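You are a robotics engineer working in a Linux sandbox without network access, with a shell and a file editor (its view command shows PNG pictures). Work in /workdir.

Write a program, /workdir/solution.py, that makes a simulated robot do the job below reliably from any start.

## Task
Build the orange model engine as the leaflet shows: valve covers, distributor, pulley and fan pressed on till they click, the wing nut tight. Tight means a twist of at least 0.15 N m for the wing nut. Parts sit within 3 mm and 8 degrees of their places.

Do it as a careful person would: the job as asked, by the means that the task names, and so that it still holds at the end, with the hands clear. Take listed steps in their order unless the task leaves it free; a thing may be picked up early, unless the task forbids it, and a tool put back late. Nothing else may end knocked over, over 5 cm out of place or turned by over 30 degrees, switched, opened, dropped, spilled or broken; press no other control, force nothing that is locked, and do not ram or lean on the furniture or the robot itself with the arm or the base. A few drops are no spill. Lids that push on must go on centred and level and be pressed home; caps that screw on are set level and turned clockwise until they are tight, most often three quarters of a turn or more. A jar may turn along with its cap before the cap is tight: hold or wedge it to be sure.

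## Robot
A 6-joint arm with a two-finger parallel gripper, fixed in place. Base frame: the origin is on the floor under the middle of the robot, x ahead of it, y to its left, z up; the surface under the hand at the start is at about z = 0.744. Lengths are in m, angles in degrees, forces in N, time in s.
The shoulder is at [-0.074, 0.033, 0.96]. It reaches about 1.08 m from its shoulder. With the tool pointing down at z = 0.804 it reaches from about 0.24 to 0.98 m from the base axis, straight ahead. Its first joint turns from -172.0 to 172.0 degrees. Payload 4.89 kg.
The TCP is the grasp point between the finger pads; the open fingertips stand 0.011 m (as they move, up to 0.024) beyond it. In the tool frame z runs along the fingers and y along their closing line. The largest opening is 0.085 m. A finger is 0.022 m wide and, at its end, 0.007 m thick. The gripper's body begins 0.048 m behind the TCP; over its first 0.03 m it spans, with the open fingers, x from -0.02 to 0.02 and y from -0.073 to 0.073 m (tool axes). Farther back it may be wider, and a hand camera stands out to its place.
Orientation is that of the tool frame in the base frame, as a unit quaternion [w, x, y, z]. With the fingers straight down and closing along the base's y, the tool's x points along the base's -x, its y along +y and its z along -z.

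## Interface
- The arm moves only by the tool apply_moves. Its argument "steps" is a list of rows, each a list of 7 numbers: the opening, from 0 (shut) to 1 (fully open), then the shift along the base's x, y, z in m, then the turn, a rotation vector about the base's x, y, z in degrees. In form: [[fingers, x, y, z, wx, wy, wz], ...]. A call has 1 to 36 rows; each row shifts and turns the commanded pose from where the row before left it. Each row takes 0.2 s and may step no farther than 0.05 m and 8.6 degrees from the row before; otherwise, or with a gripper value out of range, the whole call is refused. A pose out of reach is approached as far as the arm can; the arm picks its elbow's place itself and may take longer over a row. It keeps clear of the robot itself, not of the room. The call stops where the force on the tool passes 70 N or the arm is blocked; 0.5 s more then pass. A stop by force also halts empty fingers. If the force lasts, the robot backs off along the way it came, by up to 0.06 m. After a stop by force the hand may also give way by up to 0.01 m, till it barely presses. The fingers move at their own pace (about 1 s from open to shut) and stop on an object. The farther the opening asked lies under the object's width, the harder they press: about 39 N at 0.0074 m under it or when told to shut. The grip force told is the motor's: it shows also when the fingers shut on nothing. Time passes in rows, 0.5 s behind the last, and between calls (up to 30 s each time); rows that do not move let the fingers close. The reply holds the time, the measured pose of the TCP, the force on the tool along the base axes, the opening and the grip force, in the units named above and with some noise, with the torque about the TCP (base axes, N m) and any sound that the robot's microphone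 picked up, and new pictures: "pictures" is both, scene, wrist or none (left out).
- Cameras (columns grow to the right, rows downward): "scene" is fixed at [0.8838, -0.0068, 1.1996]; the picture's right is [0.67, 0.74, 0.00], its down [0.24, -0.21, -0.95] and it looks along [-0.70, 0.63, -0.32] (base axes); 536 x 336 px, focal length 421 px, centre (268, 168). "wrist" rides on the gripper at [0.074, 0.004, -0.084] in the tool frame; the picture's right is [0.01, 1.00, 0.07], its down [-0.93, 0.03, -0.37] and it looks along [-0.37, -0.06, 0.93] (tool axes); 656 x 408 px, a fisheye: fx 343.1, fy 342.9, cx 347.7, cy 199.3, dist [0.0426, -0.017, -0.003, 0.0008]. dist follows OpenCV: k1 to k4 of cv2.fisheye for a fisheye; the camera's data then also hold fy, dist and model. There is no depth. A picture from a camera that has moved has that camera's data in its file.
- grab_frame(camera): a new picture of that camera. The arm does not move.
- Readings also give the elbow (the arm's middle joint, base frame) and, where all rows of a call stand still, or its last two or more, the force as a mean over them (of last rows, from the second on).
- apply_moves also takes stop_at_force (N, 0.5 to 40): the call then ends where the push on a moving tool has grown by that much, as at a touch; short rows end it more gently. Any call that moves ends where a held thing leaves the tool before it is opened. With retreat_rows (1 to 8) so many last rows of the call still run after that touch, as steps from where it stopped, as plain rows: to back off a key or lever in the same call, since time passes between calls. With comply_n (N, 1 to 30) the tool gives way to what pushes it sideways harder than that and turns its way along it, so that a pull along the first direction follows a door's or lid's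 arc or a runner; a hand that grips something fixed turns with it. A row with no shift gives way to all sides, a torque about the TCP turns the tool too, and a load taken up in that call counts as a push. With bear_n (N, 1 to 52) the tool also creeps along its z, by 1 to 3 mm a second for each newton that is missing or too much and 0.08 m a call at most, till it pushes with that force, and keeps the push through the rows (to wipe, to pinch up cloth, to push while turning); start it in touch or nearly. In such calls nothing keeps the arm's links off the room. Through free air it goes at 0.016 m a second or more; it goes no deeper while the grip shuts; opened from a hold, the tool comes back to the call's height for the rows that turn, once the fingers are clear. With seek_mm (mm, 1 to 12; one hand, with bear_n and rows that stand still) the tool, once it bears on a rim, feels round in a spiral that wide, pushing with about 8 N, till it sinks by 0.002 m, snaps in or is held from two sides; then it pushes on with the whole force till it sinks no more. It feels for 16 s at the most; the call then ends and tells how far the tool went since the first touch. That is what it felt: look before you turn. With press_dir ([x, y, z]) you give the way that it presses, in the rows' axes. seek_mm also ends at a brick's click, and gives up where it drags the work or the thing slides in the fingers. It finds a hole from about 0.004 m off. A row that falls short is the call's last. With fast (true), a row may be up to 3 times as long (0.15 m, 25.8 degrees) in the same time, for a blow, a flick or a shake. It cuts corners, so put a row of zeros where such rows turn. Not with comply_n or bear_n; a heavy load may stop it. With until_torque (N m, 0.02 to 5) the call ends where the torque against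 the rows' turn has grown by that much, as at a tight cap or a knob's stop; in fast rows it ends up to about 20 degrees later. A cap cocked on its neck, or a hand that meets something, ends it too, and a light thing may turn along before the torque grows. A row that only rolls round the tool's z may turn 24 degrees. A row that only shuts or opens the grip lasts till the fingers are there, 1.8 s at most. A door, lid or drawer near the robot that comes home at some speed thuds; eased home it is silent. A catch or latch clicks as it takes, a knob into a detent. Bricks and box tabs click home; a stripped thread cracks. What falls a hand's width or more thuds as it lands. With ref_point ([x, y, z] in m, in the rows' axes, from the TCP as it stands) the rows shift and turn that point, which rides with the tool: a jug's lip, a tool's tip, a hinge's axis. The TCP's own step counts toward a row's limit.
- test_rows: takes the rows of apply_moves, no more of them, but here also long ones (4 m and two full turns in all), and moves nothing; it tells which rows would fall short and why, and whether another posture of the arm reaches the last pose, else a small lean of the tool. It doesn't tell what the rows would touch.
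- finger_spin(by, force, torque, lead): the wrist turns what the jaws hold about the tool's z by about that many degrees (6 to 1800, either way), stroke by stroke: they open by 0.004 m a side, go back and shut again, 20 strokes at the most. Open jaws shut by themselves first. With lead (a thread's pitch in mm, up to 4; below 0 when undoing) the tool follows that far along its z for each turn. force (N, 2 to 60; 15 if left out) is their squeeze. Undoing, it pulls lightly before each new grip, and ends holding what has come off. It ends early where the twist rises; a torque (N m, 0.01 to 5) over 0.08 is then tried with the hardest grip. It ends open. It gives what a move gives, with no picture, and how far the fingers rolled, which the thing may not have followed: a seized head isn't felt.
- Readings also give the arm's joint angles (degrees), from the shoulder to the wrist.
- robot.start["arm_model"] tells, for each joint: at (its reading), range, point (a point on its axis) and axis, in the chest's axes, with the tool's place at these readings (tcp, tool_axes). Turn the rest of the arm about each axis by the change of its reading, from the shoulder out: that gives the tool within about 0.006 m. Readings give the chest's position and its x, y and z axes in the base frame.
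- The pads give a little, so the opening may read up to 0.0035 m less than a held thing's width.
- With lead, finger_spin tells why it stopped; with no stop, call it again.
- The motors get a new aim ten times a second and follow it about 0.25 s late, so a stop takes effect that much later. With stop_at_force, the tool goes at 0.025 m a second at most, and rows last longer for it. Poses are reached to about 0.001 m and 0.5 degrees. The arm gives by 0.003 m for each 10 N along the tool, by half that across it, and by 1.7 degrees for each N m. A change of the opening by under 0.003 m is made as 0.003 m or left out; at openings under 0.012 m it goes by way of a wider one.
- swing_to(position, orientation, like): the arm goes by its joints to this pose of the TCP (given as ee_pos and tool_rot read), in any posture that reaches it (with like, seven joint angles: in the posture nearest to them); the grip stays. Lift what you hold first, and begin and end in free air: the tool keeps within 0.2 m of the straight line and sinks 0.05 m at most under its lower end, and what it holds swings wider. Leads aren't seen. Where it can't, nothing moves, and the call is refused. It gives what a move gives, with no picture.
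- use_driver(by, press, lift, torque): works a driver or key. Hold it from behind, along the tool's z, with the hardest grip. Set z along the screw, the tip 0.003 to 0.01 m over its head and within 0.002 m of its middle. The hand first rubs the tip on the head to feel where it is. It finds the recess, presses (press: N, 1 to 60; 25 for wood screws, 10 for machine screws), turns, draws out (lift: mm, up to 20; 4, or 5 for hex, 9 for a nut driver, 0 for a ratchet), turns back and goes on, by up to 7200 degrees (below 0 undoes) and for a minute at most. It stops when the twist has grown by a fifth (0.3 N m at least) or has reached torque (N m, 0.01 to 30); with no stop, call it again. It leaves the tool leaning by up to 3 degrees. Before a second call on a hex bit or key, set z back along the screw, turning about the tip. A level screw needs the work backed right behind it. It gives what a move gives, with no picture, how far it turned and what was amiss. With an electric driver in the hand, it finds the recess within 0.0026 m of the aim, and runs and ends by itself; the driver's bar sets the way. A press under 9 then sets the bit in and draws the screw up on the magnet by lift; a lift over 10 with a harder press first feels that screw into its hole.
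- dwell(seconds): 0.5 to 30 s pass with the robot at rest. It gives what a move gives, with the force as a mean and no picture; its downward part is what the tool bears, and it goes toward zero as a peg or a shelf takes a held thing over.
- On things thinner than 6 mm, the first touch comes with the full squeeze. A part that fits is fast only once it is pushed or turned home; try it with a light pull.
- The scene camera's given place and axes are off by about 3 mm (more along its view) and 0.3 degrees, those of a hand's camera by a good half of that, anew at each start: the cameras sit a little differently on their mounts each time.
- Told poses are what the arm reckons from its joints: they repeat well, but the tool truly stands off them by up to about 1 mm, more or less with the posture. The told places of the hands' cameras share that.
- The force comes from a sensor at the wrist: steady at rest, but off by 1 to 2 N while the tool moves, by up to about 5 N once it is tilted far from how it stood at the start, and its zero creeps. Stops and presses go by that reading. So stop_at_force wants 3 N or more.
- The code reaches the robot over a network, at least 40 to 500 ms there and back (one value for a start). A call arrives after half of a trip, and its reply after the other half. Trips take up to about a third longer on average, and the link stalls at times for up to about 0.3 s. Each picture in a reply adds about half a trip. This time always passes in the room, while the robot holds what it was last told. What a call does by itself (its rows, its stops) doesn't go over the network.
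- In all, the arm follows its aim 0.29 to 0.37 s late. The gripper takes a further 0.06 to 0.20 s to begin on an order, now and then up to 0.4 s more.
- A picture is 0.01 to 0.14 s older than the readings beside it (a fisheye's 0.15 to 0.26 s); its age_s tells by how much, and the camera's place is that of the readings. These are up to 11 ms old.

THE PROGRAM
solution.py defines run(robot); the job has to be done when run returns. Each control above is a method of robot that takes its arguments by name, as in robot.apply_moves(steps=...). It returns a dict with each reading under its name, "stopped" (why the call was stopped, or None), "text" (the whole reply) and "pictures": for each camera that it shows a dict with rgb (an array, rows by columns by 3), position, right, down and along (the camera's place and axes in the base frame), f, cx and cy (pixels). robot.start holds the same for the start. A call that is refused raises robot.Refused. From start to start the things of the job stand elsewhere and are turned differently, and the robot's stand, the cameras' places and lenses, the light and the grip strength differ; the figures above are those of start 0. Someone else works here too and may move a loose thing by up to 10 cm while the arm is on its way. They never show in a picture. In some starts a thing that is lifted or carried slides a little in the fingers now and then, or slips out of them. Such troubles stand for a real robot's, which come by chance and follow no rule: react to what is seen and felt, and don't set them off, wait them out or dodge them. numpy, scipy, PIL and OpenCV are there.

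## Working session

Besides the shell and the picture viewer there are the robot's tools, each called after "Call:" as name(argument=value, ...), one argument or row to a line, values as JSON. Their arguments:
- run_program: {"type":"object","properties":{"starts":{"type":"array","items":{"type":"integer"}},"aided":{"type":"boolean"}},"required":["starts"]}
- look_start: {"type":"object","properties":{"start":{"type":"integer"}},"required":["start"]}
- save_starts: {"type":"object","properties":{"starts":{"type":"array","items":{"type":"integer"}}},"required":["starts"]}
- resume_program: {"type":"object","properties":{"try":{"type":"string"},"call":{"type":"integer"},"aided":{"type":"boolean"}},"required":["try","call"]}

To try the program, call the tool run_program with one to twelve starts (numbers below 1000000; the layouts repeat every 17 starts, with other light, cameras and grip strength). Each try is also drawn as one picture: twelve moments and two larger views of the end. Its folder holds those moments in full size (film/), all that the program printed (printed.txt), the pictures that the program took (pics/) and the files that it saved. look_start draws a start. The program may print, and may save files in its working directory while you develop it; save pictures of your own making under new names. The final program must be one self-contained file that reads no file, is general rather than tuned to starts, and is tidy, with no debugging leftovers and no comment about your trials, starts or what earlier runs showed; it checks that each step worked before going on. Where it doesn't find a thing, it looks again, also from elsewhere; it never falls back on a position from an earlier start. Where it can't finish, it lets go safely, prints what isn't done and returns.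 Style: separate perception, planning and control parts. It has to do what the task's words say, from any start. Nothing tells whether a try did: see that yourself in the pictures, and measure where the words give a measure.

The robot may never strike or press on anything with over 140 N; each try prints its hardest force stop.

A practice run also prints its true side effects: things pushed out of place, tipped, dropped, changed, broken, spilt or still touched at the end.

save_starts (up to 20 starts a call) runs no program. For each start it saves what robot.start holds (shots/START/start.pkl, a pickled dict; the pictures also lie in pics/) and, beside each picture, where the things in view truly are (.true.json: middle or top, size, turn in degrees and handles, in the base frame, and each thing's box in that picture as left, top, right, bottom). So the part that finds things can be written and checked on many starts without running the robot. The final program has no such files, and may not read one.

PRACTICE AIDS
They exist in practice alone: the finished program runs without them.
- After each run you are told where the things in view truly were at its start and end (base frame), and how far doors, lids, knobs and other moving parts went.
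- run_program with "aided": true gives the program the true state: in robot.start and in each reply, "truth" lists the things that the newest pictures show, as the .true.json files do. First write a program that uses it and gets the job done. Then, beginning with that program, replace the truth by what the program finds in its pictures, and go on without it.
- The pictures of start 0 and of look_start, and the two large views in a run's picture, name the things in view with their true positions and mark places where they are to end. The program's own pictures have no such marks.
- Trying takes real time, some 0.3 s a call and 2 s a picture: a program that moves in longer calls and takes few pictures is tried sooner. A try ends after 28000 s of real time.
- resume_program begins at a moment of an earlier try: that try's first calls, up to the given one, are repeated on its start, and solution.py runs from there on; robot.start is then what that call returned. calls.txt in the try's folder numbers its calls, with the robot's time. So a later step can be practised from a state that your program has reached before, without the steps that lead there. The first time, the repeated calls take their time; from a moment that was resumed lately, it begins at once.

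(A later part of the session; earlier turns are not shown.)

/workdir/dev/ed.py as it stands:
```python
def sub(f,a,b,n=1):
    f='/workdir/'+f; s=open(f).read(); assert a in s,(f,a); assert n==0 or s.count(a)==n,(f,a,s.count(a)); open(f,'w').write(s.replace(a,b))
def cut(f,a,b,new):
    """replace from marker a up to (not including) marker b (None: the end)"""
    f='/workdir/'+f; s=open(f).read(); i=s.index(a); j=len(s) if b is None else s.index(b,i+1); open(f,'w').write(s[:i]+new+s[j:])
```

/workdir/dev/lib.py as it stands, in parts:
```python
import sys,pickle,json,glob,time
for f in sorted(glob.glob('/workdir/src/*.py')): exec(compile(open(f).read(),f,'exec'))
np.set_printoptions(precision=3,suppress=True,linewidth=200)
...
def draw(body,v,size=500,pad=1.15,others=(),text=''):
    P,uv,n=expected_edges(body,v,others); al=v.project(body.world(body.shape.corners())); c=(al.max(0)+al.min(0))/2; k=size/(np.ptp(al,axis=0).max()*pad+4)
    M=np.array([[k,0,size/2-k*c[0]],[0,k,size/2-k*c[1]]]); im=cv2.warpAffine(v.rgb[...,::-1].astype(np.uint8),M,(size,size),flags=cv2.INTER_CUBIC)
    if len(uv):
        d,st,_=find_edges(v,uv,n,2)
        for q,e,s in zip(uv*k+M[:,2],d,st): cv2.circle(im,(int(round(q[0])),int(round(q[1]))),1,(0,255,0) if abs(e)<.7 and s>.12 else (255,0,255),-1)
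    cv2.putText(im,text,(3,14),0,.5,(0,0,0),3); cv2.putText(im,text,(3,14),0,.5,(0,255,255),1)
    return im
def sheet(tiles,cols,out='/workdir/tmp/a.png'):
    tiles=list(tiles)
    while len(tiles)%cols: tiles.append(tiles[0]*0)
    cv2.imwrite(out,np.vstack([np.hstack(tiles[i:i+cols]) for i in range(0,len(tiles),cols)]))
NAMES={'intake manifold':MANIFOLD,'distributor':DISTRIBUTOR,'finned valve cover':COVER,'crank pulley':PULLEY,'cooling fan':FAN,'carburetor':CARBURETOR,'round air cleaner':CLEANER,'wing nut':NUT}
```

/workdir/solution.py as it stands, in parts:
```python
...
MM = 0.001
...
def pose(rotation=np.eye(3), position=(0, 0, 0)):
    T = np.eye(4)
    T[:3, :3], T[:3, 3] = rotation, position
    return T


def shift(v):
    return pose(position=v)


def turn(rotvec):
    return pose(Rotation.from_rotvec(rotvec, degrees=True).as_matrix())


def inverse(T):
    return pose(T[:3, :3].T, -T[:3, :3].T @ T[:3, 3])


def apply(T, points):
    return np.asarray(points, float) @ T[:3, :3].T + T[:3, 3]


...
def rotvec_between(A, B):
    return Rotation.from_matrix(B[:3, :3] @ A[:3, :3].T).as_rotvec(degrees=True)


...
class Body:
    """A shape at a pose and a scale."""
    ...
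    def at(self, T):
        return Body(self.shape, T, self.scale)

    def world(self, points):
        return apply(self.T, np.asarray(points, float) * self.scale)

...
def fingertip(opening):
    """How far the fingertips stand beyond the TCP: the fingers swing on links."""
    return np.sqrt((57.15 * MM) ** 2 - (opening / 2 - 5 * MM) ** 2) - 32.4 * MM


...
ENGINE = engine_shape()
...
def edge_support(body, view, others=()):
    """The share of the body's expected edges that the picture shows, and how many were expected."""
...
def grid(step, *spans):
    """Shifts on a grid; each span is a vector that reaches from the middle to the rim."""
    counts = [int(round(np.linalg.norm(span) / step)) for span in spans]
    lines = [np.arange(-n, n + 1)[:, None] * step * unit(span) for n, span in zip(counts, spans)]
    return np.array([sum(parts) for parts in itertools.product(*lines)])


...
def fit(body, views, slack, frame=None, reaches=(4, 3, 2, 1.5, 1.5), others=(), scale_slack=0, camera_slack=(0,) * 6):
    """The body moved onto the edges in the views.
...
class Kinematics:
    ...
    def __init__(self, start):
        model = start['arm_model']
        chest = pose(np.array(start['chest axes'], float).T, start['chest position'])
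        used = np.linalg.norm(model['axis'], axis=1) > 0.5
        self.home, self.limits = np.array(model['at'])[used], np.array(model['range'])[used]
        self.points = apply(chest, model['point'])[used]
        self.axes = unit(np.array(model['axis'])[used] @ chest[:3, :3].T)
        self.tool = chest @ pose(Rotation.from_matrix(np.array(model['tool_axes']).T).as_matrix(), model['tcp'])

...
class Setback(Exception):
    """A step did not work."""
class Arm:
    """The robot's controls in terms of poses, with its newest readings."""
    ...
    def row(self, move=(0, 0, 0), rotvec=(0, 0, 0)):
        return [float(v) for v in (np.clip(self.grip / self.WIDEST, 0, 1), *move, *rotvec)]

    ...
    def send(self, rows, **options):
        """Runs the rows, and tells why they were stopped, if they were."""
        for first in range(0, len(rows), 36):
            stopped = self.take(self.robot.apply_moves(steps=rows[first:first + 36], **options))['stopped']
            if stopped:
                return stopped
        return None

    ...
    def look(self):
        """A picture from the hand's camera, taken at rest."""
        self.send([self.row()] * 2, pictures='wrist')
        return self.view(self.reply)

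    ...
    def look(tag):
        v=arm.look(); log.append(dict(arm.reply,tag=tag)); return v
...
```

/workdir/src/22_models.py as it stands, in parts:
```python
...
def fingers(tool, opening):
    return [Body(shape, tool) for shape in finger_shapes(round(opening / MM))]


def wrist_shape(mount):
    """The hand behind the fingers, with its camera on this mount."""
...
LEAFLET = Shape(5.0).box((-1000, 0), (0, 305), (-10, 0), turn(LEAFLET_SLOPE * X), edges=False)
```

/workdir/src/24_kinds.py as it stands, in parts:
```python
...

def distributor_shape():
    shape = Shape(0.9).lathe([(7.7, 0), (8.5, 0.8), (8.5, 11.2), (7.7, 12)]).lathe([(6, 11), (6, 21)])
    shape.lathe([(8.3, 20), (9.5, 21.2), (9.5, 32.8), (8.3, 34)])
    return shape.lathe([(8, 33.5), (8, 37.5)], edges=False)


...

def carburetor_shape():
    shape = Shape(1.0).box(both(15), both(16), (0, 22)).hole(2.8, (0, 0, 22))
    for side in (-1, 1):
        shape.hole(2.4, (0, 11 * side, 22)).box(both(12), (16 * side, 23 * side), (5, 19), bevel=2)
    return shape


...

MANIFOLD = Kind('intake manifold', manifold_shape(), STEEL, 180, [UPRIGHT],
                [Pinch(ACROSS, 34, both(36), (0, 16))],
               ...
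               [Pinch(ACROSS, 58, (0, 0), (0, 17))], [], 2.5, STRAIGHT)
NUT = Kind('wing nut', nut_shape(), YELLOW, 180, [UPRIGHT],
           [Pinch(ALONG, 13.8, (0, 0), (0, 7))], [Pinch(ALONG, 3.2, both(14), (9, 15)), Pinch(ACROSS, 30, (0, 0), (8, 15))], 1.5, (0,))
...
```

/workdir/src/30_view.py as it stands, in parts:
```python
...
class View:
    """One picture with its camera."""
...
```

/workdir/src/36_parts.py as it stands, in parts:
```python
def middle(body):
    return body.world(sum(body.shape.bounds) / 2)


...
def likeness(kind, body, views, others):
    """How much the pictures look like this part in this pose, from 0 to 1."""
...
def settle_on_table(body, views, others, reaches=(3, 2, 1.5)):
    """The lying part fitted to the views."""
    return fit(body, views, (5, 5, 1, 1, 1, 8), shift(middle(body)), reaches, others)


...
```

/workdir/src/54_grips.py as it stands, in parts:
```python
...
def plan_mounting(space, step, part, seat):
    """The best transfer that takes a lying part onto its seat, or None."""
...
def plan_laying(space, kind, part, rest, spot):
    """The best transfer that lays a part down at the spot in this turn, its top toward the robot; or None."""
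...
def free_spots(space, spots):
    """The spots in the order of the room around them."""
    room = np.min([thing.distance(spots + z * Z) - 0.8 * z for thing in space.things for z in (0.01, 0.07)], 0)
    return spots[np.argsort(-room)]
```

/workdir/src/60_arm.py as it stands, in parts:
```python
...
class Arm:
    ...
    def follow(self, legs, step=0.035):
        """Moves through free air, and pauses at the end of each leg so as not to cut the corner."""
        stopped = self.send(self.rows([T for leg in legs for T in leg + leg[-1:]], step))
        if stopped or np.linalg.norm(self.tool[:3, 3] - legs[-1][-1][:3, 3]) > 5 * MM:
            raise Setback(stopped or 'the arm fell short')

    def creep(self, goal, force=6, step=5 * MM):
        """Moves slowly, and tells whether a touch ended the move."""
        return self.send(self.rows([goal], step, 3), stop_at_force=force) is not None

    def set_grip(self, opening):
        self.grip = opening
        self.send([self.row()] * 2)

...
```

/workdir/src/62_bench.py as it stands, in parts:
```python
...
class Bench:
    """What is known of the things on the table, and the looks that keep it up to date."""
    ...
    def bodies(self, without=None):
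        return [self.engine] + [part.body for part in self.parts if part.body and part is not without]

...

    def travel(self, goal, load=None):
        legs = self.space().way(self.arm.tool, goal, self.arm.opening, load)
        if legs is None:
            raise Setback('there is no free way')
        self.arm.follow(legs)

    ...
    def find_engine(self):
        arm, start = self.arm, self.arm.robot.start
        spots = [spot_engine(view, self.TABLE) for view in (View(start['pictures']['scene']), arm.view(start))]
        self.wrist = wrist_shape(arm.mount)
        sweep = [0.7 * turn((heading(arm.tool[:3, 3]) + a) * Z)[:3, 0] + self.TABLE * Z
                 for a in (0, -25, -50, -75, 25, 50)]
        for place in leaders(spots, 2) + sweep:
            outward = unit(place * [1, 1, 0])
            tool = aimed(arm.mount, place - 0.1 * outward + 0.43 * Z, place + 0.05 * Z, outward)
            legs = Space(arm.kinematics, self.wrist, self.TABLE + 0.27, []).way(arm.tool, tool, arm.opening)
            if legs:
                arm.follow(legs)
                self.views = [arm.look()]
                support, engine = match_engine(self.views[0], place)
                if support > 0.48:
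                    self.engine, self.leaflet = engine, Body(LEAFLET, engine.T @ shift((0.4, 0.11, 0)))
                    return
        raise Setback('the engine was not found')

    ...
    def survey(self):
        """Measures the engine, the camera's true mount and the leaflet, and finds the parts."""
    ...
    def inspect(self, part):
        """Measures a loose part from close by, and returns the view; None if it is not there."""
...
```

```bash
cd /workdir && cat > src/70_job.py <<'EOF'


class Fitter:
    """Takes the parts from the table and puts them on the engine."""

    def __init__(self, arm, bench):
        self.arm, self.bench = arm, bench
        self.load = None   # the held part, in the tool's frame

    def plan(self, part):
        """A transfer for the part, and whether it ends on the seat rather than at a handier place on the table."""
        bench, space = self.bench, self.bench.space(part)
        direct = plan_mounting(space, part.step, part.body, bench.seat(part.step))
        if direct and direct.source.cost < 1.6:
            return direct, True
        spot = free_spots(space, apply(bench.engine.T, grid(0.02, 0.2 * X, 0.04 * Y) - 0.07 * Y))[0]
        laying = plan_laying(space, part.kind, part.body, part.kind.rests[0], spot)
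        if not (laying or direct):
            raise Setback('the hand cannot get at it')
        return laying or direct, not laying

    def pick(self, part, transfer, view):
        arm, bench, source = self.arm, self.bench, transfer.source
        bench.travel(shift(source.away) @ source.tool, grip=source.opening)
        views, others = [view, arm.look()], bench.bodies(part)
        body = settle_on_table(part.body.at(source.part), views, others, (5, 4, 3, 2, 1.5))
        note('pregrasp', part.kind.name, round(likeness(part.kind, body, views[1:], others), 2), mm(middle(body) - middle(part.body)), body=body, view=views[1])  #DEV
        part.body = body
        held = inverse(transfer.hold)[:3, 3]
        swing = rotvec_between(source.part, body.T)[2] if part.kind.period or abs(body.T[2, 2]) < 0.9 else 0
        tool = pose((turn(swing * Z) @ source.tool)[:3, :3], apply(body.T, held))
        if arm.creep(tool):
            note('touch', mm(arm.tool[:3, 3] - tool[:3, 3]), arm.force)  #DEV
            raise Setback('the fingers met something')
        arm.set_grip(max(transfer.width - 10 * MM, 0))
        self.load = body.at(inverse(arm.tool) @ body.T)
        note('grip', mm(transfer.width), mm(arm.opening), arm.reply['grasp_force'], arm.force)  #DEV
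        part.body = None
        arm.follow([[shift(source.away) @ arm.tool]], 0.015)
        self.measure_load(part.kind, arm.look())

    def measure_load(self, kind, view):
        body = self.load.at(view.tool @ self.load.T)
        pads = view.tool @ shift((fingertip(view.opening) - 6 * MM) * Z)
        fitted = fit(body, [view], (2, 0.5, 1, 1, 4, 1), pads, (8, 6, 4, 3, 2, 2))
        note('load', kind.name, round(edge_support(fitted, view)[0], 2), mm(view.tool[:3, :3].T @ (fitted.T[:3, 3] - body.T[:3, 3])), np.round(view.tool[:3, :3].T @ rotvec_between(body.T, fitted.T), 1), body=fitted, view=view)  #DEV
        self.load = fitted.at(inverse(view.tool) @ fitted.T)

    def line_up(self, part, transfer):
        """Brings the held part over its pegs, and returns the tool's pose in which it would be home."""
        arm, bench, step = self.arm, self.bench, part.step
        twist = inverse(bench.seat(step)) @ transfer.target.part
        off = shift((step.peg + 5) * MM * bench.engine.scale * Z)
        hover = transfer.target.part @ off @ inverse(self.load.T)
        bench.travel(shift(0.015 * transfer.target.part[:3, 2]) @ hover, self.load)
        arm.follow([[hover]], 0.008)
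        view = arm.look()
        self.measure_load(part.kind, view)
        held = self.load.at(view.tool @ self.load.T)
        engine = fit(bench.engine, [view], (1, 1, 0.5, 0.15, 0.15, 0.3), shift(bench.seat(step)[:3, 3]), others=bench.bodies()[1:] + [held])
        note('engine', round(edge_support(engine, view, bench.bodies()[1:] + [held])[0], 2), mm(apply(inverse(bench.seat(step)), bench.seat(step, engine)[:3, 3])), np.round(rotvec_between(bench.engine.T, engine.T), 2), body=engine, view=view)  #DEV
        seat = bench.seat(step, engine) @ twist
        arm.follow([[seat @ off @ inverse(self.load.T)]])
        return seat

    def mount(self, part):
        arm, bench = self.arm, self.bench
        view = bench.inspect(part)
        if view is None:
            raise Setback('it was not found')
        transfer, direct = self.plan(part)
        note('plan', direct, round(transfer.cost, 1))  #DEV
        self.pick(part, transfer, view)
        seat = self.line_up(part, transfer)
        mark(self, part, transfer, seat)  #DEV
        self.insert(part, transfer, seat)

    def insert(self, part, transfer, seat):
        arm, bench = self.arm, self.bench
        home, axis = seat @ inverse(self.load.T), seat[:3, 2]

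        def where():
            return mm(seat[:3, :3].T @ (arm.tool[:3, 3] - home[:3, 3])), np.round(seat[:3, :3].T @ arm.force, 1)

        arm.creep(shift(-3 * MM * axis) @ home, 5, 2 * MM)
        note('insert', *where(), arm.reply['stopped'], arm.reply.get('sound'))
        if (arm.tool[:3, 3] - home[:3, 3]) @ axis > 2 * MM or part.step.fixing == 'click':
            arm.send([arm.row()] * 6, bear_n=45 if part.step.fixing == 'click' else 10, seek_mm=3, press_dir=[float(v) for v in -axis])
            note('seek', *where(), arm.reply['stopped'], {k: v for k, v in arm.reply.items() if k not in arm.robot.start and 'joints' not in k})
        self.measure_load(part.kind, arm.look())
        arm.set_grip(transfer.target.opening)
        arm.follow([[shift(transfer.target.away) @ arm.tool]], 0.01)
        view = arm.look()
        part.body, part.mounted = self.load.at(seat), True
        body = fit(part.body, [view], (1, 1, 3, 2, 2, 2), reaches=(8, 6, 4, 3, 2, 2), others=bench.bodies(part))
        note('seated', round(edge_support(body, view, bench.bodies(part))[0], 2), mm(apply(inverse(seat), body.T[:3, 3])), body=body, view=view)
        self.load = None


def run(robot):
    arm = Arm(robot)
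    bench = Bench(arm)
    fitter = Fitter(arm, bench)
    bench.find_engine()
    bench.survey()
    for part in bench.parts:
        mark(fitter)  #DEV
        fitter.mount(part)
EOF
python - <<'EOF'
exec(open('/workdir/dev/ed.py').read())
sub('src/62_bench.py','''    def travel(self, goal, load=None):
''','''    def travel(self, goal, load=None, grip=None):
        if grip is not None:
            self.arm.set_grip(grip)
''')
EOF
cat > dev/wrap.py <<'EOF'


# ---------------- development wrapper ----------------
import pickle, base64, zlib, time, traceback
np.set_printoptions(precision=2, suppress=True, linewidth=200)
DEV = dict(log=[], notes=[], marks=[], calls=0, truth={}, tiles=[])
TRUE = {'intake manifold':MANIFOLD,'distributor':DISTRIBUTOR,'finned valve cover':COVER,'crank pulley':PULLEY,'cooling fan':FAN,'carburetor':CARBURETOR,'round air cleaner':CLEANER,'wing nut':NUT}
CENTRE = {'intake manifold':10.25,'distributor':17,'finned valve cover':8,'crank pulley':7,'cooling fan':13,'carburetor':11,'round air cleaner':8.5,'wing nut':7.4}
def mm(v): return np.round(np.asarray(v) * 1000, 1)
def _name(body): return next((n for n, k in TRUE.items() if k.shape is body.shape), 'engine')
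def note(*a, body=None, view=None):
    text = '%d ' % DEV['calls'] + ' '.join(str(x) for x in a)
    if body:
        n = _name(body); cs = DEV['truth'].get(n)
        if cs: text += ' err%s' % mm(min((body.world(CENTRE[n] * MM * Z) - c for c in cs), key=np.linalg.norm))
    DEV['notes'].append(dict(text=text, call=DEV['calls'], body=(_name(body), body.T, body.scale) if body else None,
                             view=view and (getattr(view, 'call', 0), view.T, view.tool, view.opening)))
    if VERBOSE: print(text)
def _plain(x):
    if isinstance(x, Body): return ('Body', 'leaflet' if x.shape is LEAFLET else _name(x), x.T, x.scale)
    if isinstance(x, (Transfer, Berth)): return (type(x).__name__, *map(_plain, x))
    if isinstance(x, Part): return ('Part', [s is x.step for s in STEPS].index(True))
    return x
def _rich(x, bench):
    if isinstance(x, tuple) and x and isinstance(x[0], str):
        if x[0] == 'Body': return Body({'engine': ENGINE, 'leaflet': LEAFLET}.get(x[1]) or TRUE[x[1]].shape, x[2], x[3])
        if x[0] == 'Part': return bench.parts[x[1]]
        return globals()[x[0]](*[_rich(y, bench) for y in x[1:]])
    return x
def mark(fitter, *extra):
    b, a = fitter.bench, fitter.arm
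    DEV['marks'].append(dict(call=DEV['calls'], start={k: v for k, v in START.items() if k in ('arm_model', 'chest axes', 'chest position')},
        arm=dict(correction=a.correction, mounts=a.mounts, grip=a.grip), engine=_plain(b.engine), leaflet=_plain(b.leaflet),
        parts=[(_plain(p.body), p.mounted) for p in b.parts], load=_plain(fitter.load), extra=[_plain(x) for x in extra],
        more={k: v for k, v in vars(b).items() if isinstance(v, np.ndarray)}))
    note('MARK', len(extra))
class Logged:
    def __init__(self, robot): self.r, self.start, self.Refused = robot, START, robot.Refused
    def __getattr__(self, name):
        def call(**kw):
            o = getattr(self.r, name)(**kw); DEV['calls'] += 1
            e = dict(o, call=DEV['calls'], name=name, kw=kw)
            if o.get('pictures'):
                e['pictures'] = {c: dict(p, rgb=None) for c, p in o['pictures'].items()}
                DEV['truth'] = {}
                for t in o.get('truth') or []: DEV['truth'].setdefault(t['name'], []).append(np.array(t.get('centre', (0, 0, 0))))
            DEV['log'].append(e)
            return {k: v for k, v in o.items() if k != 'truth'}
        return call
_view = Arm.view
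def _tagged(self, reply):
    v = _view(self, reply); v.call = DEV['calls']; return v
Arm.view = _tagged
def restore(robot):
    m = STATE; arm = Arm(robot); vars(arm).update(m['arm']); bench = Bench(arm); fitter = Fitter(arm, bench)
    bench.engine, bench.leaflet, bench.wrist = _rich(m['engine'], bench), _rich(m['leaflet'], bench), wrist_shape(arm.mount)
    vars(bench).update(m['more'])
    for p, (b, done) in zip(bench.parts, m['parts']): p.body, p.mounted = _rich(b, bench), done
    fitter.load = _rich(m['load'], bench)
    return fitter, [_rich(x, bench) for x in m['extra']]
_run = run
def run(robot):
    global START
    START = dict(robot.start, **(STATE['start'] if STATE else {})); DEV['calls'] = STATE['call'] if STATE else 0
    DEV['log'].append(dict(START, call=DEV['calls'], name='start', kw={}, pictures={c: dict(p, rgb=None) for c, p in (START.get('pictures') or {}).items()}))
    t0 = time.time()
    try:
        if STATE:
            fitter, extra = restore(Logged(robot)); resumed(fitter, *extra)
        else: _run(Logged(robot))
    except Exception:
        print(traceback.format_exc()[-900:])
    finally:
        print('calls', DEV['calls'], 'real %.0fs cpu %.0fs' % (time.time() - t0, time.process_time()))
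        pickle.dump(DEV, open('dev.pkl', 'wb')); open('notes.txt', 'w').write('\n'.join(n['text'] for n in DEV['notes']) + '\n')
EOF
cat > dev/build.py <<'EOF'
# build.py [final] [-v] [resume RUN CALL FILE]
import sys,glob,pickle,base64,zlib,re
a=sys.argv[1:]
s=''.join(open(f).read() for f in sorted(glob.glob('/workdir/src/*.py')))
if 'final' in a: s=''.join(l for l in s.splitlines(True) if not l.rstrip().endswith('#DEV'))
else:
    s+=open('/workdir/dev/wrap.py').read()+'VERBOSE=%s\nSTATE=None\n'%('-v' in a)
    if 'resume' in a:
        run,call,f=a[a.index('resume')+1:][:3]
        m=[m for m in pickle.load(open('/workdir/runs/%s/dev.pkl'%run,'rb'))['marks'] if m['call']==int(call)][-1]
        s+='STATE=pickle.loads(zlib.decompress(base64.b64decode(%r)))\n'%base64.b64encode(zlib.compress(pickle.dumps(m)))+open(f).read()
    if 'extra' in a: s+=open(a[a.index('extra')+1]).read()
compile(s,'solution.py','exec'); open('/workdir/solution.py','w').write(s); print(len(s.splitlines()),'lines')
EOF
python dev/build.py -v
```

```text
1616 lines
```

Call:
run_program(
  starts=[12],
  aided=true,
)

```text
start 12: the program ran to its end; ended at 248 s after 81 calls; force stops 0; side effects: none; picture: runs/010_start12/film.png
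truly, at the start (base frame, m): intake manifold middle [0.517, 0.516, 0.762], turned 110.0 degrees; carburetor middle [0.401, 0.453, 0.763], turned -10.0 degrees; round air cleaner middle [0.443, 0.626, 0.76], turned -175.0 degrees; distributor middle [0.463, 0.435, 0.761], turned 121.0 degrees; finned valve cover middle [0.14, 0.507, 0.759], turned 71.0 degrees; finned valve cover middle [0.172, 0.625, 0.759], turned 141.0 degrees; crank pulley middle [0.09, 0.653, 0.758], turned 12.0 degrees; cooling fan middle [0.247, 0.448, 0.765], turned -102.0 degrees; wing nut middle [0.482, 0.563, 0.759], turned -69.0 degrees; model engine leaflet middle [0.338, 0.821, 0.882], turned -10.0 degrees
truly, at the end (base frame, m): intake manifold middle [0.319, 0.601, 0.875], turned 171.0 degrees; carburetor middle [0.401, 0.453, 0.763], turned -10.0 degrees; round air cleaner middle [0.443, 0.626, 0.76], turned -175.0 degrees; distributor middle [0.31, 0.547, 0.883], turned -118.0 degrees; finned valve cover middle [0.134, 0.498, 0.765], turned 62.0 degrees; finned valve cover middle [0.367, 0.585, 0.866], turned 171.0 degrees; crank pulley middle [0.09, 0.653, 0.758], turned 12.0 degrees; cooling fan middle [0.247, 0.448, 0.765], turned -102.0 degrees; wing nut middle [0.482, 0.563, 0.759], turned -69.0 degrees; boxed car middle [-0.1, 0.608, 0.793], turned 7.0 degrees; flat teal box right front ear middle [-0.181, 0.588, 0.751], turned to -0.0 degrees (shut 90.0, open 0.0); flat teal box right side middle [-0.167, 0.679, 0.751], turned to 0.0 degrees (shut 90.0, open 0.0); model engine leaflet middle [0.338, 0.821, 0.882], turned -10.0 degrees; flat teal box wall top middle [-0.282, 0.58, 0.751], turned to -0.0 degrees (shut 90.0, open 0.0); flat teal box inner wall middle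 [-0.285, 0.556, 0.751], turned to 0.0 degrees (shut 90.0, open 0.0); flat teal box front wall middle [-0.278, 0.605, 0.751], turned to -0.0 degrees (shut 90.0, open 0.0)
truly, parts that move: flat teal box right side turns from 90 (shut) to 0 (open) degrees: 0 at the start, 0 to 0 on the way, 0 at the end; flat teal box right front ear turns from 90 (shut) to 0 (open) degrees: -0 at the start, -0 to -0 on the way, -0 at the end; flat teal box right back ear turns from 90 (shut) to 0 (open) degrees: 0 at the start, 0 to 0 on the way, 0 at the end; flat teal box right lid wing turns from 90 (shut) to 0 (open) degrees: 0 at the start, 0 to 0 on the way, 0 at the end; flat teal box front wall turns from 90 (shut) to 0 (open) degrees: -0 at the start, -0 to -0 on the way, -0 at the end; flat teal box wall top turns from 90 (shut) to 0 (open) degrees: -0 at the start, -0 to -0 on the way, -0 at the end; flat teal box inner wall turns from 90 (shut) to 0 (open) degrees: 0 at the start, 0 to 0 on the way, 0 at the end
ded pose is now the measured one {'mean force': [-1.14, -0.46, 13.97], 'the tool went since the first touch': [-0.0003, 0.0002, -0.0163], 'stopped in row 6': 'it sank and bears again, or is held from two sides; the commanded pose is now the measured one'}
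51 load distributor 0.18 [-2.5 -1.2  1.3] [ 0.4 -3.9  0. ] err[  2.9   3.4 -12.8]
54 seated 0.56 [-0.   0.8  0. ] err[ 0.2  0.6 -1.4]
54 MARK 0
56 inspect valve cover [np.float64(0.69), np.float64(0.69), np.float64(0.51)] err[-1.4 -0.3  0.7]
56 plan True 2.1
59 pregrasp valve cover 0.66 [ 0.5  0.7 -1.8] err[-0.9  0.4 -1.1]
61 grip 28.2 28.0 39.9 [-0.29  0.08  0.62]
63 load valve cover 0.66 [ 0.2 -0.  -1.6] [-0.1  1.1  0.3] err[-0.9  0.3 -0.1]
66 load valve cover 0.76 [ 0.5 -0.1  1.7] [ 0.9 -0.3 -0.1] err[-1.2 -0.   1. ]
66 engine 0.67 [-0.6  0.3  0.1] [-0.03 -0.18  0.05]
67 MARK 3
68 insert [0.3 0.2 1.4] [-2.6 -0.7  2.2] stopped in row 7: the force on the tool changed by as much as was asked; the commanded pose now lies on the row's line, as far along as the tool got None
69 seek [-0.6 -0.6 -2.2] [-1.3 -0.  13.5] stopped in row 6: it sank and bears again, or is held from two sides; the commanded pose is now the measured one {'mean force': [7.57, -1.22, 11.23], 'the tool went since the first touch': [-0.0028, 0.0, -0.0023], 'stopped in row 6': 'it sank and bears again, or is held from two sides; the commanded pose is now the measured one'}
70 load valve cover 0.66 [-0.9 -0.  -2.3] [ 0.  -1.3  0.1] err[-1.5  0.8 -0.8]
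73 seated 0.81 [ 0.7  0.4 -0.4] err[-1.8  0.6 -0.5]
73 MARK 0
75 inspect valve cover [np.float64(0.64), np.float64(0.55), np.float64(0.4)] err[-0.8 -0.3  0.5]
75 plan True 2.3
78 pregrasp valve cover 0.55 [ 0.9  0.  -1.3] err[ 0.1 -0.3 -0.8]
80 grip 28.2 28.0 43.7 [-0.02 -0.71  0.23]
Traceback (most recent call last):
  File "solution.py", line 1609, in run
    else: _run(Logged(robot))
          ~~~~^^^^^^^^^^^^^^^
  File "solution.py", line 1539, in run
    fitter.mount(part)
    ~~~~~~~~~~~~^^^^^^
  File "solution.py", line 1504, in mount
    self.pick(part, transfer, view)
    ~~~~~~~~~^^^^^^^^^^^^^^^^^^^^^^
  File "solution.py", line 1470, in pick
    arm.follow([[shift(source.away) @ arm.tool]], 0.015)
    ~~~~~~~~~~^^^^^^^^^^^^^^^^^^^^^^^^^^^^^^^^^^^^^^^^^^
  File "solution.py", line 1292, in follow
    raise Setback(stopped or 'the arm fell short')
<run_path>.Setback: stopped in row 4: the held thing left the tool; the commanded pose is now the measured one

calls 81 real 288s cpu 50s
```

```bash
cd /workdir && sed 's/np.float64//g' runs/010_start12/notes.txt | cut -c1-260 | head -36; python - <<'EOF'
import pickle
D=pickle.load(open('/workdir/runs/010_start12/dev.pkl','rb'))
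for e in D['log']:
    if e['call'] in(50,69,81): print(e['kw'].keys(),e['text'])
EOF
```

```text
16 stock fan [(0.82), (0.16)] err[-0.8 -0.2  0.1]
16 stock air cleaner [(0.79), (0.12)] err[-0.5  0.1  0.3]
16 stock intake manifold [(0.9), (0.5)] err[-0.9 -0.1 -0.2]
16 stock valve cover [(0.67), (0.6)] err[-1.2  0.4 -0.6]
16 stock valve cover [(0.6), (0.43)] err[-0.6 -0.6 -1. ]
16 stock carburetor [(0.64), (0.12)] err[-0.5 -0.5 -0.4]
16 stock distributor [(0.54), (0.19)] err[-0.4  0.2 -0.7]
16 stock pulley [(0.77), (0.13)] err[-0.5  0.3 -0.6]
16 stock wing nut [(0.75), (0.18)] err[-0.9 -0.1  0.1]
16 MARK 0
18 inspect intake manifold [(0.99), (0.99), (0.49)] err[-1.3  0.3 -0.5]
18 plan True 2.2
21 pregrasp intake manifold 0.81 [0.  0.1 0.2] err[-1.3  0.4 -0.3]
23 grip 36.9 36.8 42.1 [-0.01 -0.04 -0.31]
25 load intake manifold 0.88 [-0.8  0.8  1. ] [-0.2 -0.9 -0.1] err[-0.2  0.8 -1. ]
28 load intake manifold 0.66 [ 0.5 -0.1  4.1] [0.4 1.  0.1] err[-1.4  0.6 -0.7]
28 engine 0.76 [-0.1  0.1 -0.4] [ 0.01 -0.06 -0.05]
29 MARK 3
31 insert [-0.1  0.2  0.5] [ 0.2 -0.8 -0.3] stopped in row 4: the force on the tool changed by as much as was asked; the commanded pose now lies on the row's line, as far along as the tool got None
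32 load intake manifold 0.79 [-0.1 -0.1  0.4] [ 0.2  0.  -0. ] err[-0.8  0.7 -0.9]
35 seated 0.92 [-0.   0.4 -0.4] err[-0.8  0.7 -1.4]
35 MARK 0
37 inspect distributor [(0.57), (0.55), (0.35)] err[-0.7  1.1 -1.7]
37 plan True 2.0
40 pregrasp distributor 0.39 [ 0.3  0.3 -0.2] err[-0.4  1.4 -2. ]
42 grip 20.6 20.3 38.9 [-1.05  0.47  2.18]
44 load distributor 0.48 [0.3 0.  0.3] [ 0.1 -0.  -0.2] err[-0.7  1.8 -2.2]
47 load distributor 0.54 [ 1.1  0.1 -2.5] [-0.   3.1 -0.1] err[-0.3  0.6 -0.5]
47 engine 0.76 [ 0.1  0.5 -0.1] [-0.05 -0.03 -0.16]
48 MARK 3
49 insert [-0.1  0.1  9.8] [-1.4 -0.3 -1.8] stopped in row 5: the force on the tool changed by as much as was asked; the commanded pose now lies on the row's line, as far along as the tool got None
50 seek [ -0.5  -0.6 -15.7] [-0.8 -1.  14. ] stopped in row 6: it sank and bears again, or is held from two sides; the commanded pose is now the measured one {'mean force': [-1.14, -0.46, 13.97], 'the tool went since the first touch': [-0.0003, 0.0002, -0.0163
51 load distributor 0.18 [-2.5 -1.2  1.3] [ 0.4 -3.9  0. ] err[  2.9   3.4 -12.8]
54 seated 0.56 [-0.   0.8  0. ] err[ 0.2  0.6 -1.4]
54 MARK 0
56 inspect valve cover [(0.69), (0.69), (0.51)] err[-1.4 -0.3  0.7]
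dict_keys(['steps', 'bear_n', 'seek_mm', 'press_dir']) t: 168.6
ee_pos: [0.3021, 0.5333, 0.8866]
tool_rot: [0.421, -0.44, 0.755, 0.245]
wrist_force: [-1.4, -0.3, 2.9]
mean force: [-1.14, -0.46, 13.97]
wrist_torque: [0.2, -0.22, -0.07]
opening: 0.0203
grasp_force: 37.9
joint angles: [47.8, 33.4, 0.0, 136.4, 227.5, 79.3, -6.8]
elbow: [0.212, 0.178, 1.3152]
joints allow a turn about the tool's z of: [180.0, -160.0]
the tool went since the first touch: [-0.0003, 0.0002, -0.0163]
chest position: [0.0002, 0.0, 0.96]
chest axes: [[1.0, 0.0, 0.0], [0.0, 1.0, 0.0], [0.0, 0.0, 1.0]]
stopped in row 6: it sank and bears again, or is held from two sides; the commanded pose is now the measured one
dict_keys(['steps', 'bear_n', 'seek_mm', 'press_dir']) t: 219.6
ee_pos: [0.3756, 0.5835, 0.8789]
tool_rot: [-0.216, -0.613, 0.716, 0.254]
wrist_force: [-0.4, 0.8, 3.2]
mean force: [7.57, -1.22, 11.23]
wrist_torque: [-0.13, -0.32, 0.04]
opening: 0.028
grasp_force: 40.5
joint angles: [39.6, 40.2, 0.0, 75.5, 87.6, 61.8, -48.7]
elbow: [0.267, 0.18, 1.2839]
joints allow a turn about the tool's z of: [220.0, -120.0]
the tool went since the first touch: [-0.0028, 0.0, -0.0023]
chest position: [0.0002, 0.0, 0.96]
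chest axes: [[1.0, 0.0001, 0.0], [-0.0001, 1.0, -0.0001], [0.0, 0.0001, 1.0]]
stopped in row 6: it sank and bears again, or is held from two sides; the commanded pose is now the measured one
dict_keys(['steps']) t: 247.5
ee_pos: [0.1407, 0.5074, 0.8125]
tool_rot: [0.0, 0.162, 0.987, 0.002]
wrist_force: [-0.1, -0.5, 0.1]
wrist_torque: [0.06, -0.03, 0.03]
opening: 0.0179
grasp_force: 0.1
joint angles: [65.9, 20.3, 0.0, 120.7, 141.4, 90.0, 84.5]
elbow: [0.1142, 0.1381, 1.3591]
joints allow a turn about the tool's z of: [90.0, -260.0]
chest position: [0.0002, -0.0001, 0.96]
chest axes: [[1.0, 0.0, 0.0], [0.0, 1.0, 0.0], [0.0, 0.0, 1.0]]
stopped in row 4: the held thing left the tool; the commanded pose is now the measured one
```

View /workdir/runs/010_start12/film.png

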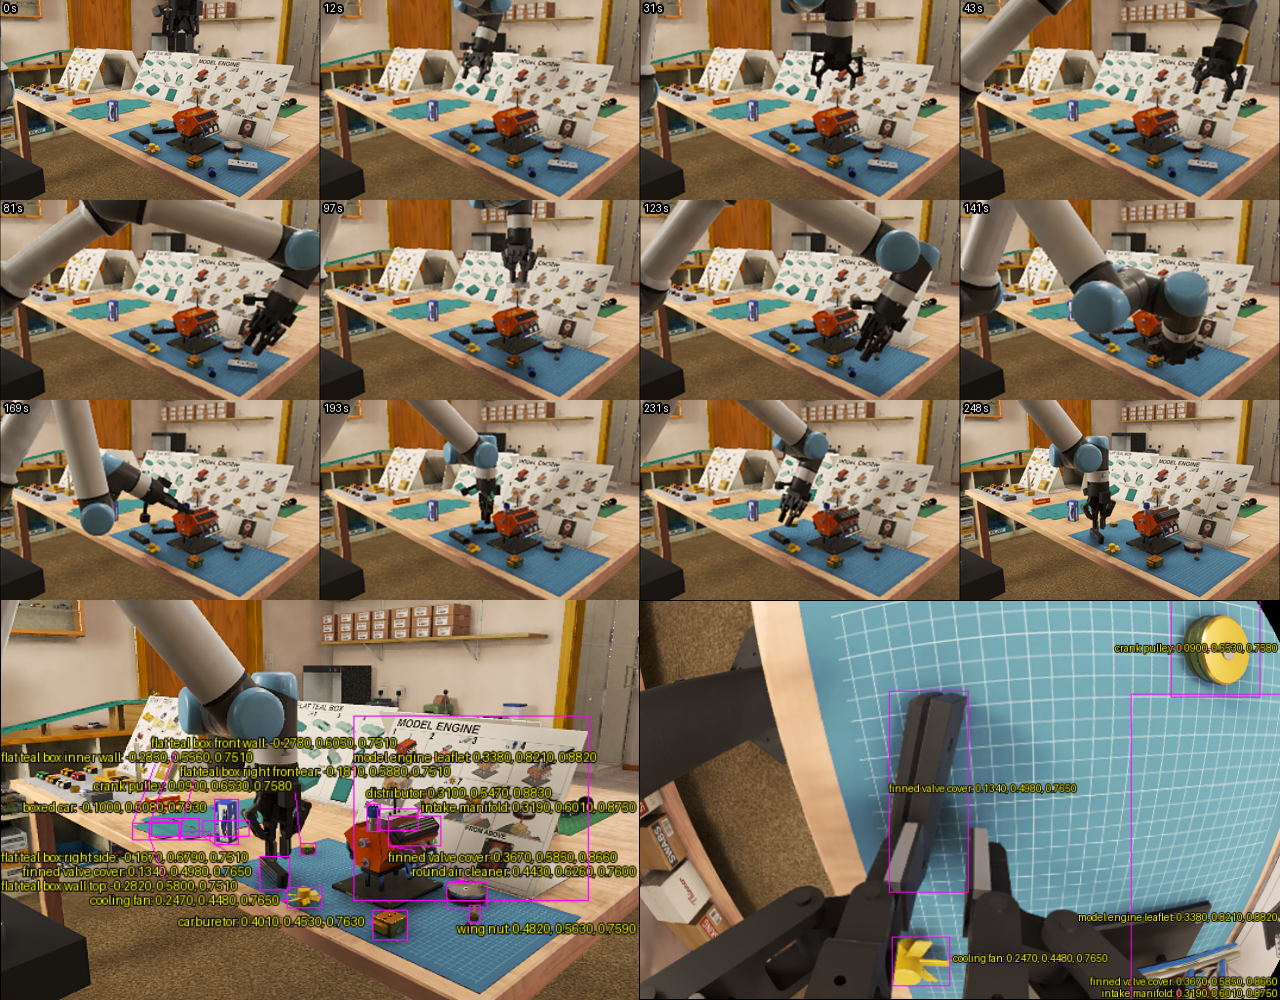

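```bash
cd /workdir && cat > dev/calls.py <<'EOF'
import pickle,sys,numpy as np
D=pickle.load(open('/workdir/runs/%s/dev.pkl'%sys.argv[1],'rb')); a,b=map(int,sys.argv[2:4])
std=set(D['log'][0])|{'mean force',"joints allow a turn about the tool's z of",'truth'}
for e in D['log']:
    if a<=e['call']<=b: print(e['call'],e['t'],len(e['kw'].get('steps',[])),{k:v for k,v in e['kw'].items() if k not in('steps','press_dir')},e['ee_pos'],e['wrist_force'],e['wrist_torque'],e['opening'],e['grasp_force'],{k:str(v)[:45] for k,v in e.items() if k not in std})
EOF
cat > dev/show.py <<'EOF'
# show.py RUN[,RUN..] regex [size cols pad]
exec(open('/workdir/dev/lib.py').read()); import re,os
def load(run):
    D=pickle.load(open('/workdir/runs/%s/dev.pkl'%run,'rb')); D['by']={e['call']:e for e in D['log']}; D['run']=run; return D
def picture(D,call,cam='wrist'):
    f='/workdir/runs/%s/pics/%03d_%s.png'%(D['run'],call,cam)
    return dict(D['by'][call]['pictures'][cam],rgb=cv2.imread(f)[...,::-1])
def viewof(D,n):
    call,T,tool,op=n['view']; v=View(picture(D,call),tool,op); v.T=T; v.blockers=fingers(tool,op); return v
def bodyof(b): return Body({'engine':ENGINE,'leaflet':LEAFLET}.get(b[-3]) or NAMES[b[-3]].shape,b[-2],b[-1])
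def runs(pat): return [os.path.basename(r) for p in pat.split(',') for r in sorted(glob.glob('/workdir/runs/'+p)) if os.path.exists(r+'/dev.pkl')]
if __name__=='__main__' and sys.argv[0].endswith('show.py'):
    size,cols,pad=(list(map(float,sys.argv[3:]))+[380,4,1.4][len(sys.argv)-3:]); T=[]
    for run in runs(sys.argv[1]):
        D=load(run)
        for n in D['notes']:
            if n['view'] and n['body'] and re.search(sys.argv[2],n['text']): T.append(draw(bodyof(n['body']),viewof(D,n),int(size),pad,text=run[9:]+':'+n['text']))
    sheet(T[:48],int(cols))
EOF
python dev/calls.py 010_start12 26 54; python dev/show.py 010_start12 'load|seated|pregrasp' 330 5
```

```text
26 96.7 17 {} [0.318, 0.6008, 0.9854] [0.5, -0.3, -1.8] [0.04, 0.05, 0.02] 0.0368 41.9 {}
27 98.3 3 {} [0.319, 0.6002, 0.9707] [0.2, 0.2, -1.8] [-0.04, 0.05, 0.02] 0.0368 42.3 {}
28 99.6 2 {'pictures': 'wrist'} [0.319, 0.6002, 0.9708] [0.5, -0.1, -1.7] [0.01, 0.09, 0.02] 0.0368 42.2 {}
29 101.2 2 {} [0.3184, 0.6008, 0.9748] [0.0, -0.4, -1.0] [0.05, -0.01, 0.01] 0.0368 42.3 {}
30 109.4 36 {'stop_at_force': 5} [0.3184, 0.6008, 0.903] [0.2, -0.2, -1.6] [0.02, 0.01, 0.02] 0.0368 41.9 {}
31 111.1 4 {'stop_at_force': 5} [0.3184, 0.6007, 0.9002] [0.1, -0.8, -0.3] [0.1, -0.02, 0.02] 0.0368 41.8 {'stopped in row 4': 'the force on the tool changed by as much as w'}
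32 112.4 2 {'pictures': 'wrist'} [0.3184, 0.6007, 0.9002] [0.0, -0.7, -0.4] [0.08, -0.03, 0.02] 0.0368 41.9 {}
33 114.3 2 {} [0.3184, 0.6007, 0.9002] [-0.1, -0.4, -0.3] [0.05, -0.04, 0.02] 0.0528 0.1 {}
34 116.5 6 {} [0.3184, 0.6005, 0.9402] [0.2, -0.2, -1.1] [0.02, 0.03, 0.0] 0.0528 0.1 {}
35 117.9 2 {'pictures': 'wrist'} [0.3184, 0.6006, 0.9402] [0.2, -0.2, -0.9] [0.02, 0.02, 0.0] 0.0528 0.0 {}
36 122.7 18 {} [0.4865, 0.4513, 0.8261] [0.9, -0.5, 1.2] [0.11, 0.07, -0.07] 0.0528 0.0 {}
37 124.0 2 {'pictures': 'wrist'} [0.4864, 0.4513, 0.8262] [0.7, -0.5, 0.9] [0.1, 0.06, -0.06] 0.0528 0.1 {}
38 127.6 2 {} [0.4864, 0.4513, 0.8262] [0.6, -0.4, 0.9] [0.09, 0.04, -0.05] 0.0368 0.2 {}
39 133.6 25 {} [0.4729, 0.4179, 0.811] [-0.9, 0.7, 2.8] [-0.29, -0.22, -0.03] 0.0368 0.0 {}
40 134.9 2 {'pictures': 'wrist'} [0.4729, 0.4179, 0.8111] [-0.9, 0.3, 2.9] [-0.27, -0.24, -0.05] 0.0368 0.2 {}
41 137.5 7 {'stop_at_force': 6} [0.4732, 0.4184, 0.7763] [-1.2, 0.2, 1.9] [-0.15, -0.22, -0.06] 0.0368 0.1 {}
42 139.4 2 {} [0.4731, 0.4184, 0.7763] [-1.3, 0.4, 2.1] [-0.19, -0.25, -0.08] 0.0203 38.9 {}
43 141.1 4 {} [0.4728, 0.4185, 0.8113] [-1.2, 0.5, 1.8] [-0.21, -0.21, -0.07] 0.0203 38.1 {}
44 142.5 2 {'pictures': 'wrist'} [0.4728, 0.4185, 0.8113] [-1.3, 0.5, 1.8] [-0.2, -0.23, -0.1] 0.0203 38.3 {}
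45 150.5 33 {} [0.302, 0.534, 0.9337] [-1.1, 0.3, -1.5] [0.1, -0.18, -0.08] 0.0203 38.2 {}
46 152.0 3 {} [0.3028, 0.5331, 0.918] [-1.3, 0.8, -1.6] [0.07, -0.23, -0.11] 0.0203 37.5 {}
47 153.4 2 {'pictures': 'wrist'} [0.3028, 0.5331, 0.9181] [-1.4, 0.4, -1.8] [0.12, -0.24, -0.1] 0.0203 38.2 {}
48 155.0 2 {} [0.3031, 0.5337, 0.9159] [-0.6, 0.7, -2.0] [0.11, -0.17, -0.05] 0.0203 37.8 {}
49 156.9 9 {'stop_at_force': 5} [0.3028, 0.5337, 0.9121] [-1.4, 0.4, -1.8] [0.12, -0.21, -0.1] 0.0203 38.4 {'stopped in row 5': 'the force on the tool changed by as much as w'}
50 168.6 6 {'bear_n': 45, 'seek_mm': 3} [0.3021, 0.5333, 0.8866] [-1.4, -0.3, 2.9] [0.2, -0.22, -0.07] 0.0203 37.9 {'the tool went since the first touch': '[-0.0003, 0.0002, -0.0163]', 'stopped in row 6': 'it sank and bears again, or is held from two '}
51 169.9 2 {'pictures': 'wrist'} [0.3021, 0.5333, 0.8866] [-1.0, 0.9, 1.7] [0.15, -0.23, -0.11] 0.0203 37.8 {}
52 171.7 2 {} [0.3027, 0.5332, 0.8855] [0.9, 0.2, -0.8] [0.14, -0.21, -0.12] 0.0365 0.0 {}
53 173.8 6 {} [0.2892, 0.5086, 0.9133] [-1.1, 0.4, -2.0] [0.19, -0.22, -0.1] 0.0368 0.1 {}
54 175.1 2 {'pictures': 'wrist'} [0.2892, 0.5087, 0.9133] [-1.6, 0.5, -2.0] [0.19, -0.25, -0.16] 0.0368 0.0 {}[ WARN:0@0.350] global loadsave.cpp:275 findDecoder imread_('/workdir/runs/010_start12/pics/021_wrist.png'): can't open/read file: check file path/integrity
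Traceback (most recent call last):
  File "/workdir/dev/show.py", line 17, in <module>
    if n['view'] and n['body'] and re.search(sys.argv[2],n['text']): T.append(draw(bodyof(n['body']),viewof(D,n),int(size),pad,text=run[9:]+':'+n['text']))
                                                                                                     ~~~~~~^^^^^
  File "/workdir/dev/show.py", line 9, in viewof
    call,T,tool,op=n['view']; v=View(picture(D,call),tool,op); v.T=T; v.blockers=fingers(tool,op); return v
                                     ~~~~~~~^^^^^^^^
  File "/workdir/dev/show.py", line 7, in picture
    return dict(D['by'][call]['pictures'][cam],rgb=cv2.imread(f)[...,::-1])
                                                   ~~~~~~~~~~~~~^^^^^^^^^^
TypeError: 'NoneType' object is not subscriptable
```

View /workdir/tmp/a.png

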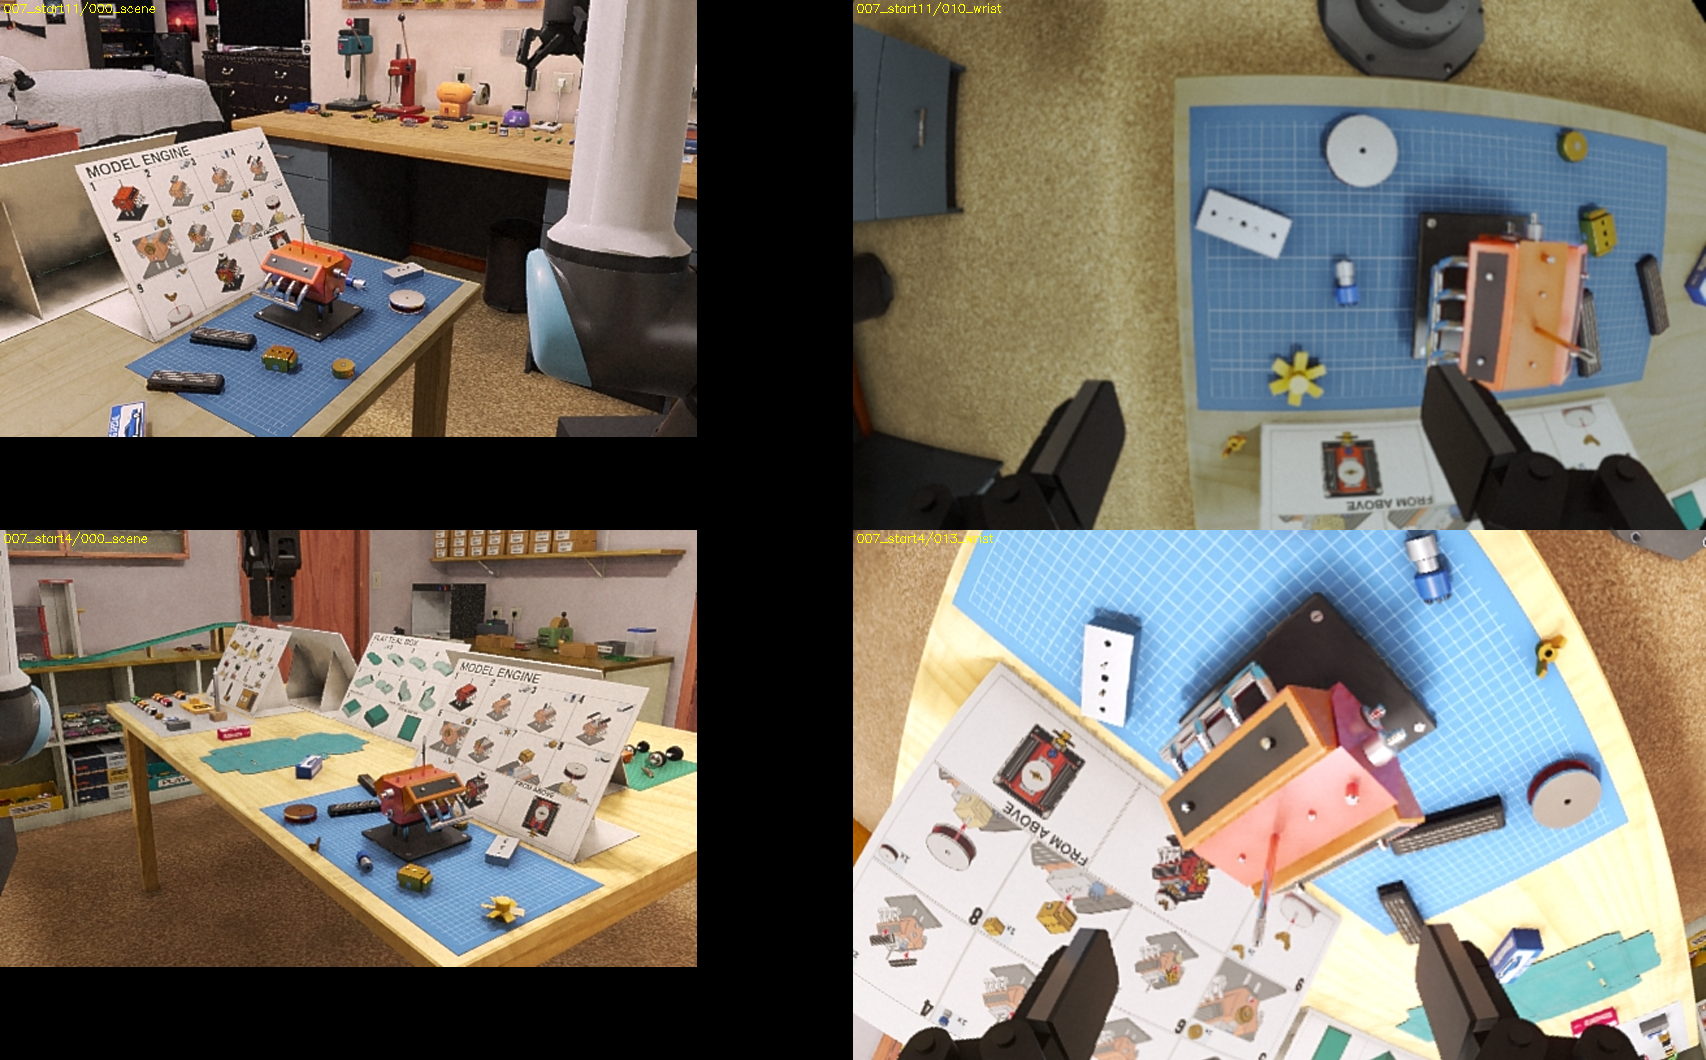

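```bash
cd /workdir && ls runs/010_start12/pics | tr '\n' ' '; sed -n '1,4p;48,52p' runs/010_start12/calls.txt | cut -c1-200; du -sh runs/010_start12; df -h /workdir | tail -1
```

```text
000_scene.json 000_scene.png 000_wrist.json 000_wrist.png 002_wrist.json 002_wrist.png 006_wrist.json 006_wrist.png 009_wrist.json 009_wrist.png 011_wrist.json 011_wrist.png 014_wrist.json 014_wrist.png 017_wrist.json 017_wrist.png 019_wrist.json 019_wrist.png 022_wrist.json 022_wrist.png 026_wrist.json 026_wrist.png 030_wrist.json 030_wrist.png 035_wrist.json 035_wrist.png 039_wrist.json 039_wrist.png 044_wrist.json 044_wrist.png 048_wrist.json 048_wrist.png 051_wrist.json 051_wrist.png 055_wrist.json 055_wrist.png 060_wrist.json 060_wrist.png 064_wrist.json 064_wrist.png 069_wrist.json 069_wrist.png 072_wrist.json 072_wrist.png 075_wrist.json 075_wrist.png 078_wrist.json 078_wrist.png 083_wrist.json 083_wrist.png 087_wrist.json 087_wrist.png 092_wrist.json 092_wrist.png 095_wrist.json 095_wrist.png 098_wrist.json 098_wrist.png 101_wrist.json 101_wrist.png 1 4.6 s apply_moves
2 5.9 s apply_moves
3 11.9 s apply_moves
4 13.3 s apply_moves
48 155.0 s apply_moves
49 156.9 s apply_moves
50 168.6 s apply_moves
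51 169.9 s apply_moves
52 171.7 s apply_moves
19M	runs/010_start12
/dev/vda        252G  1.9G   80G   3% /
```

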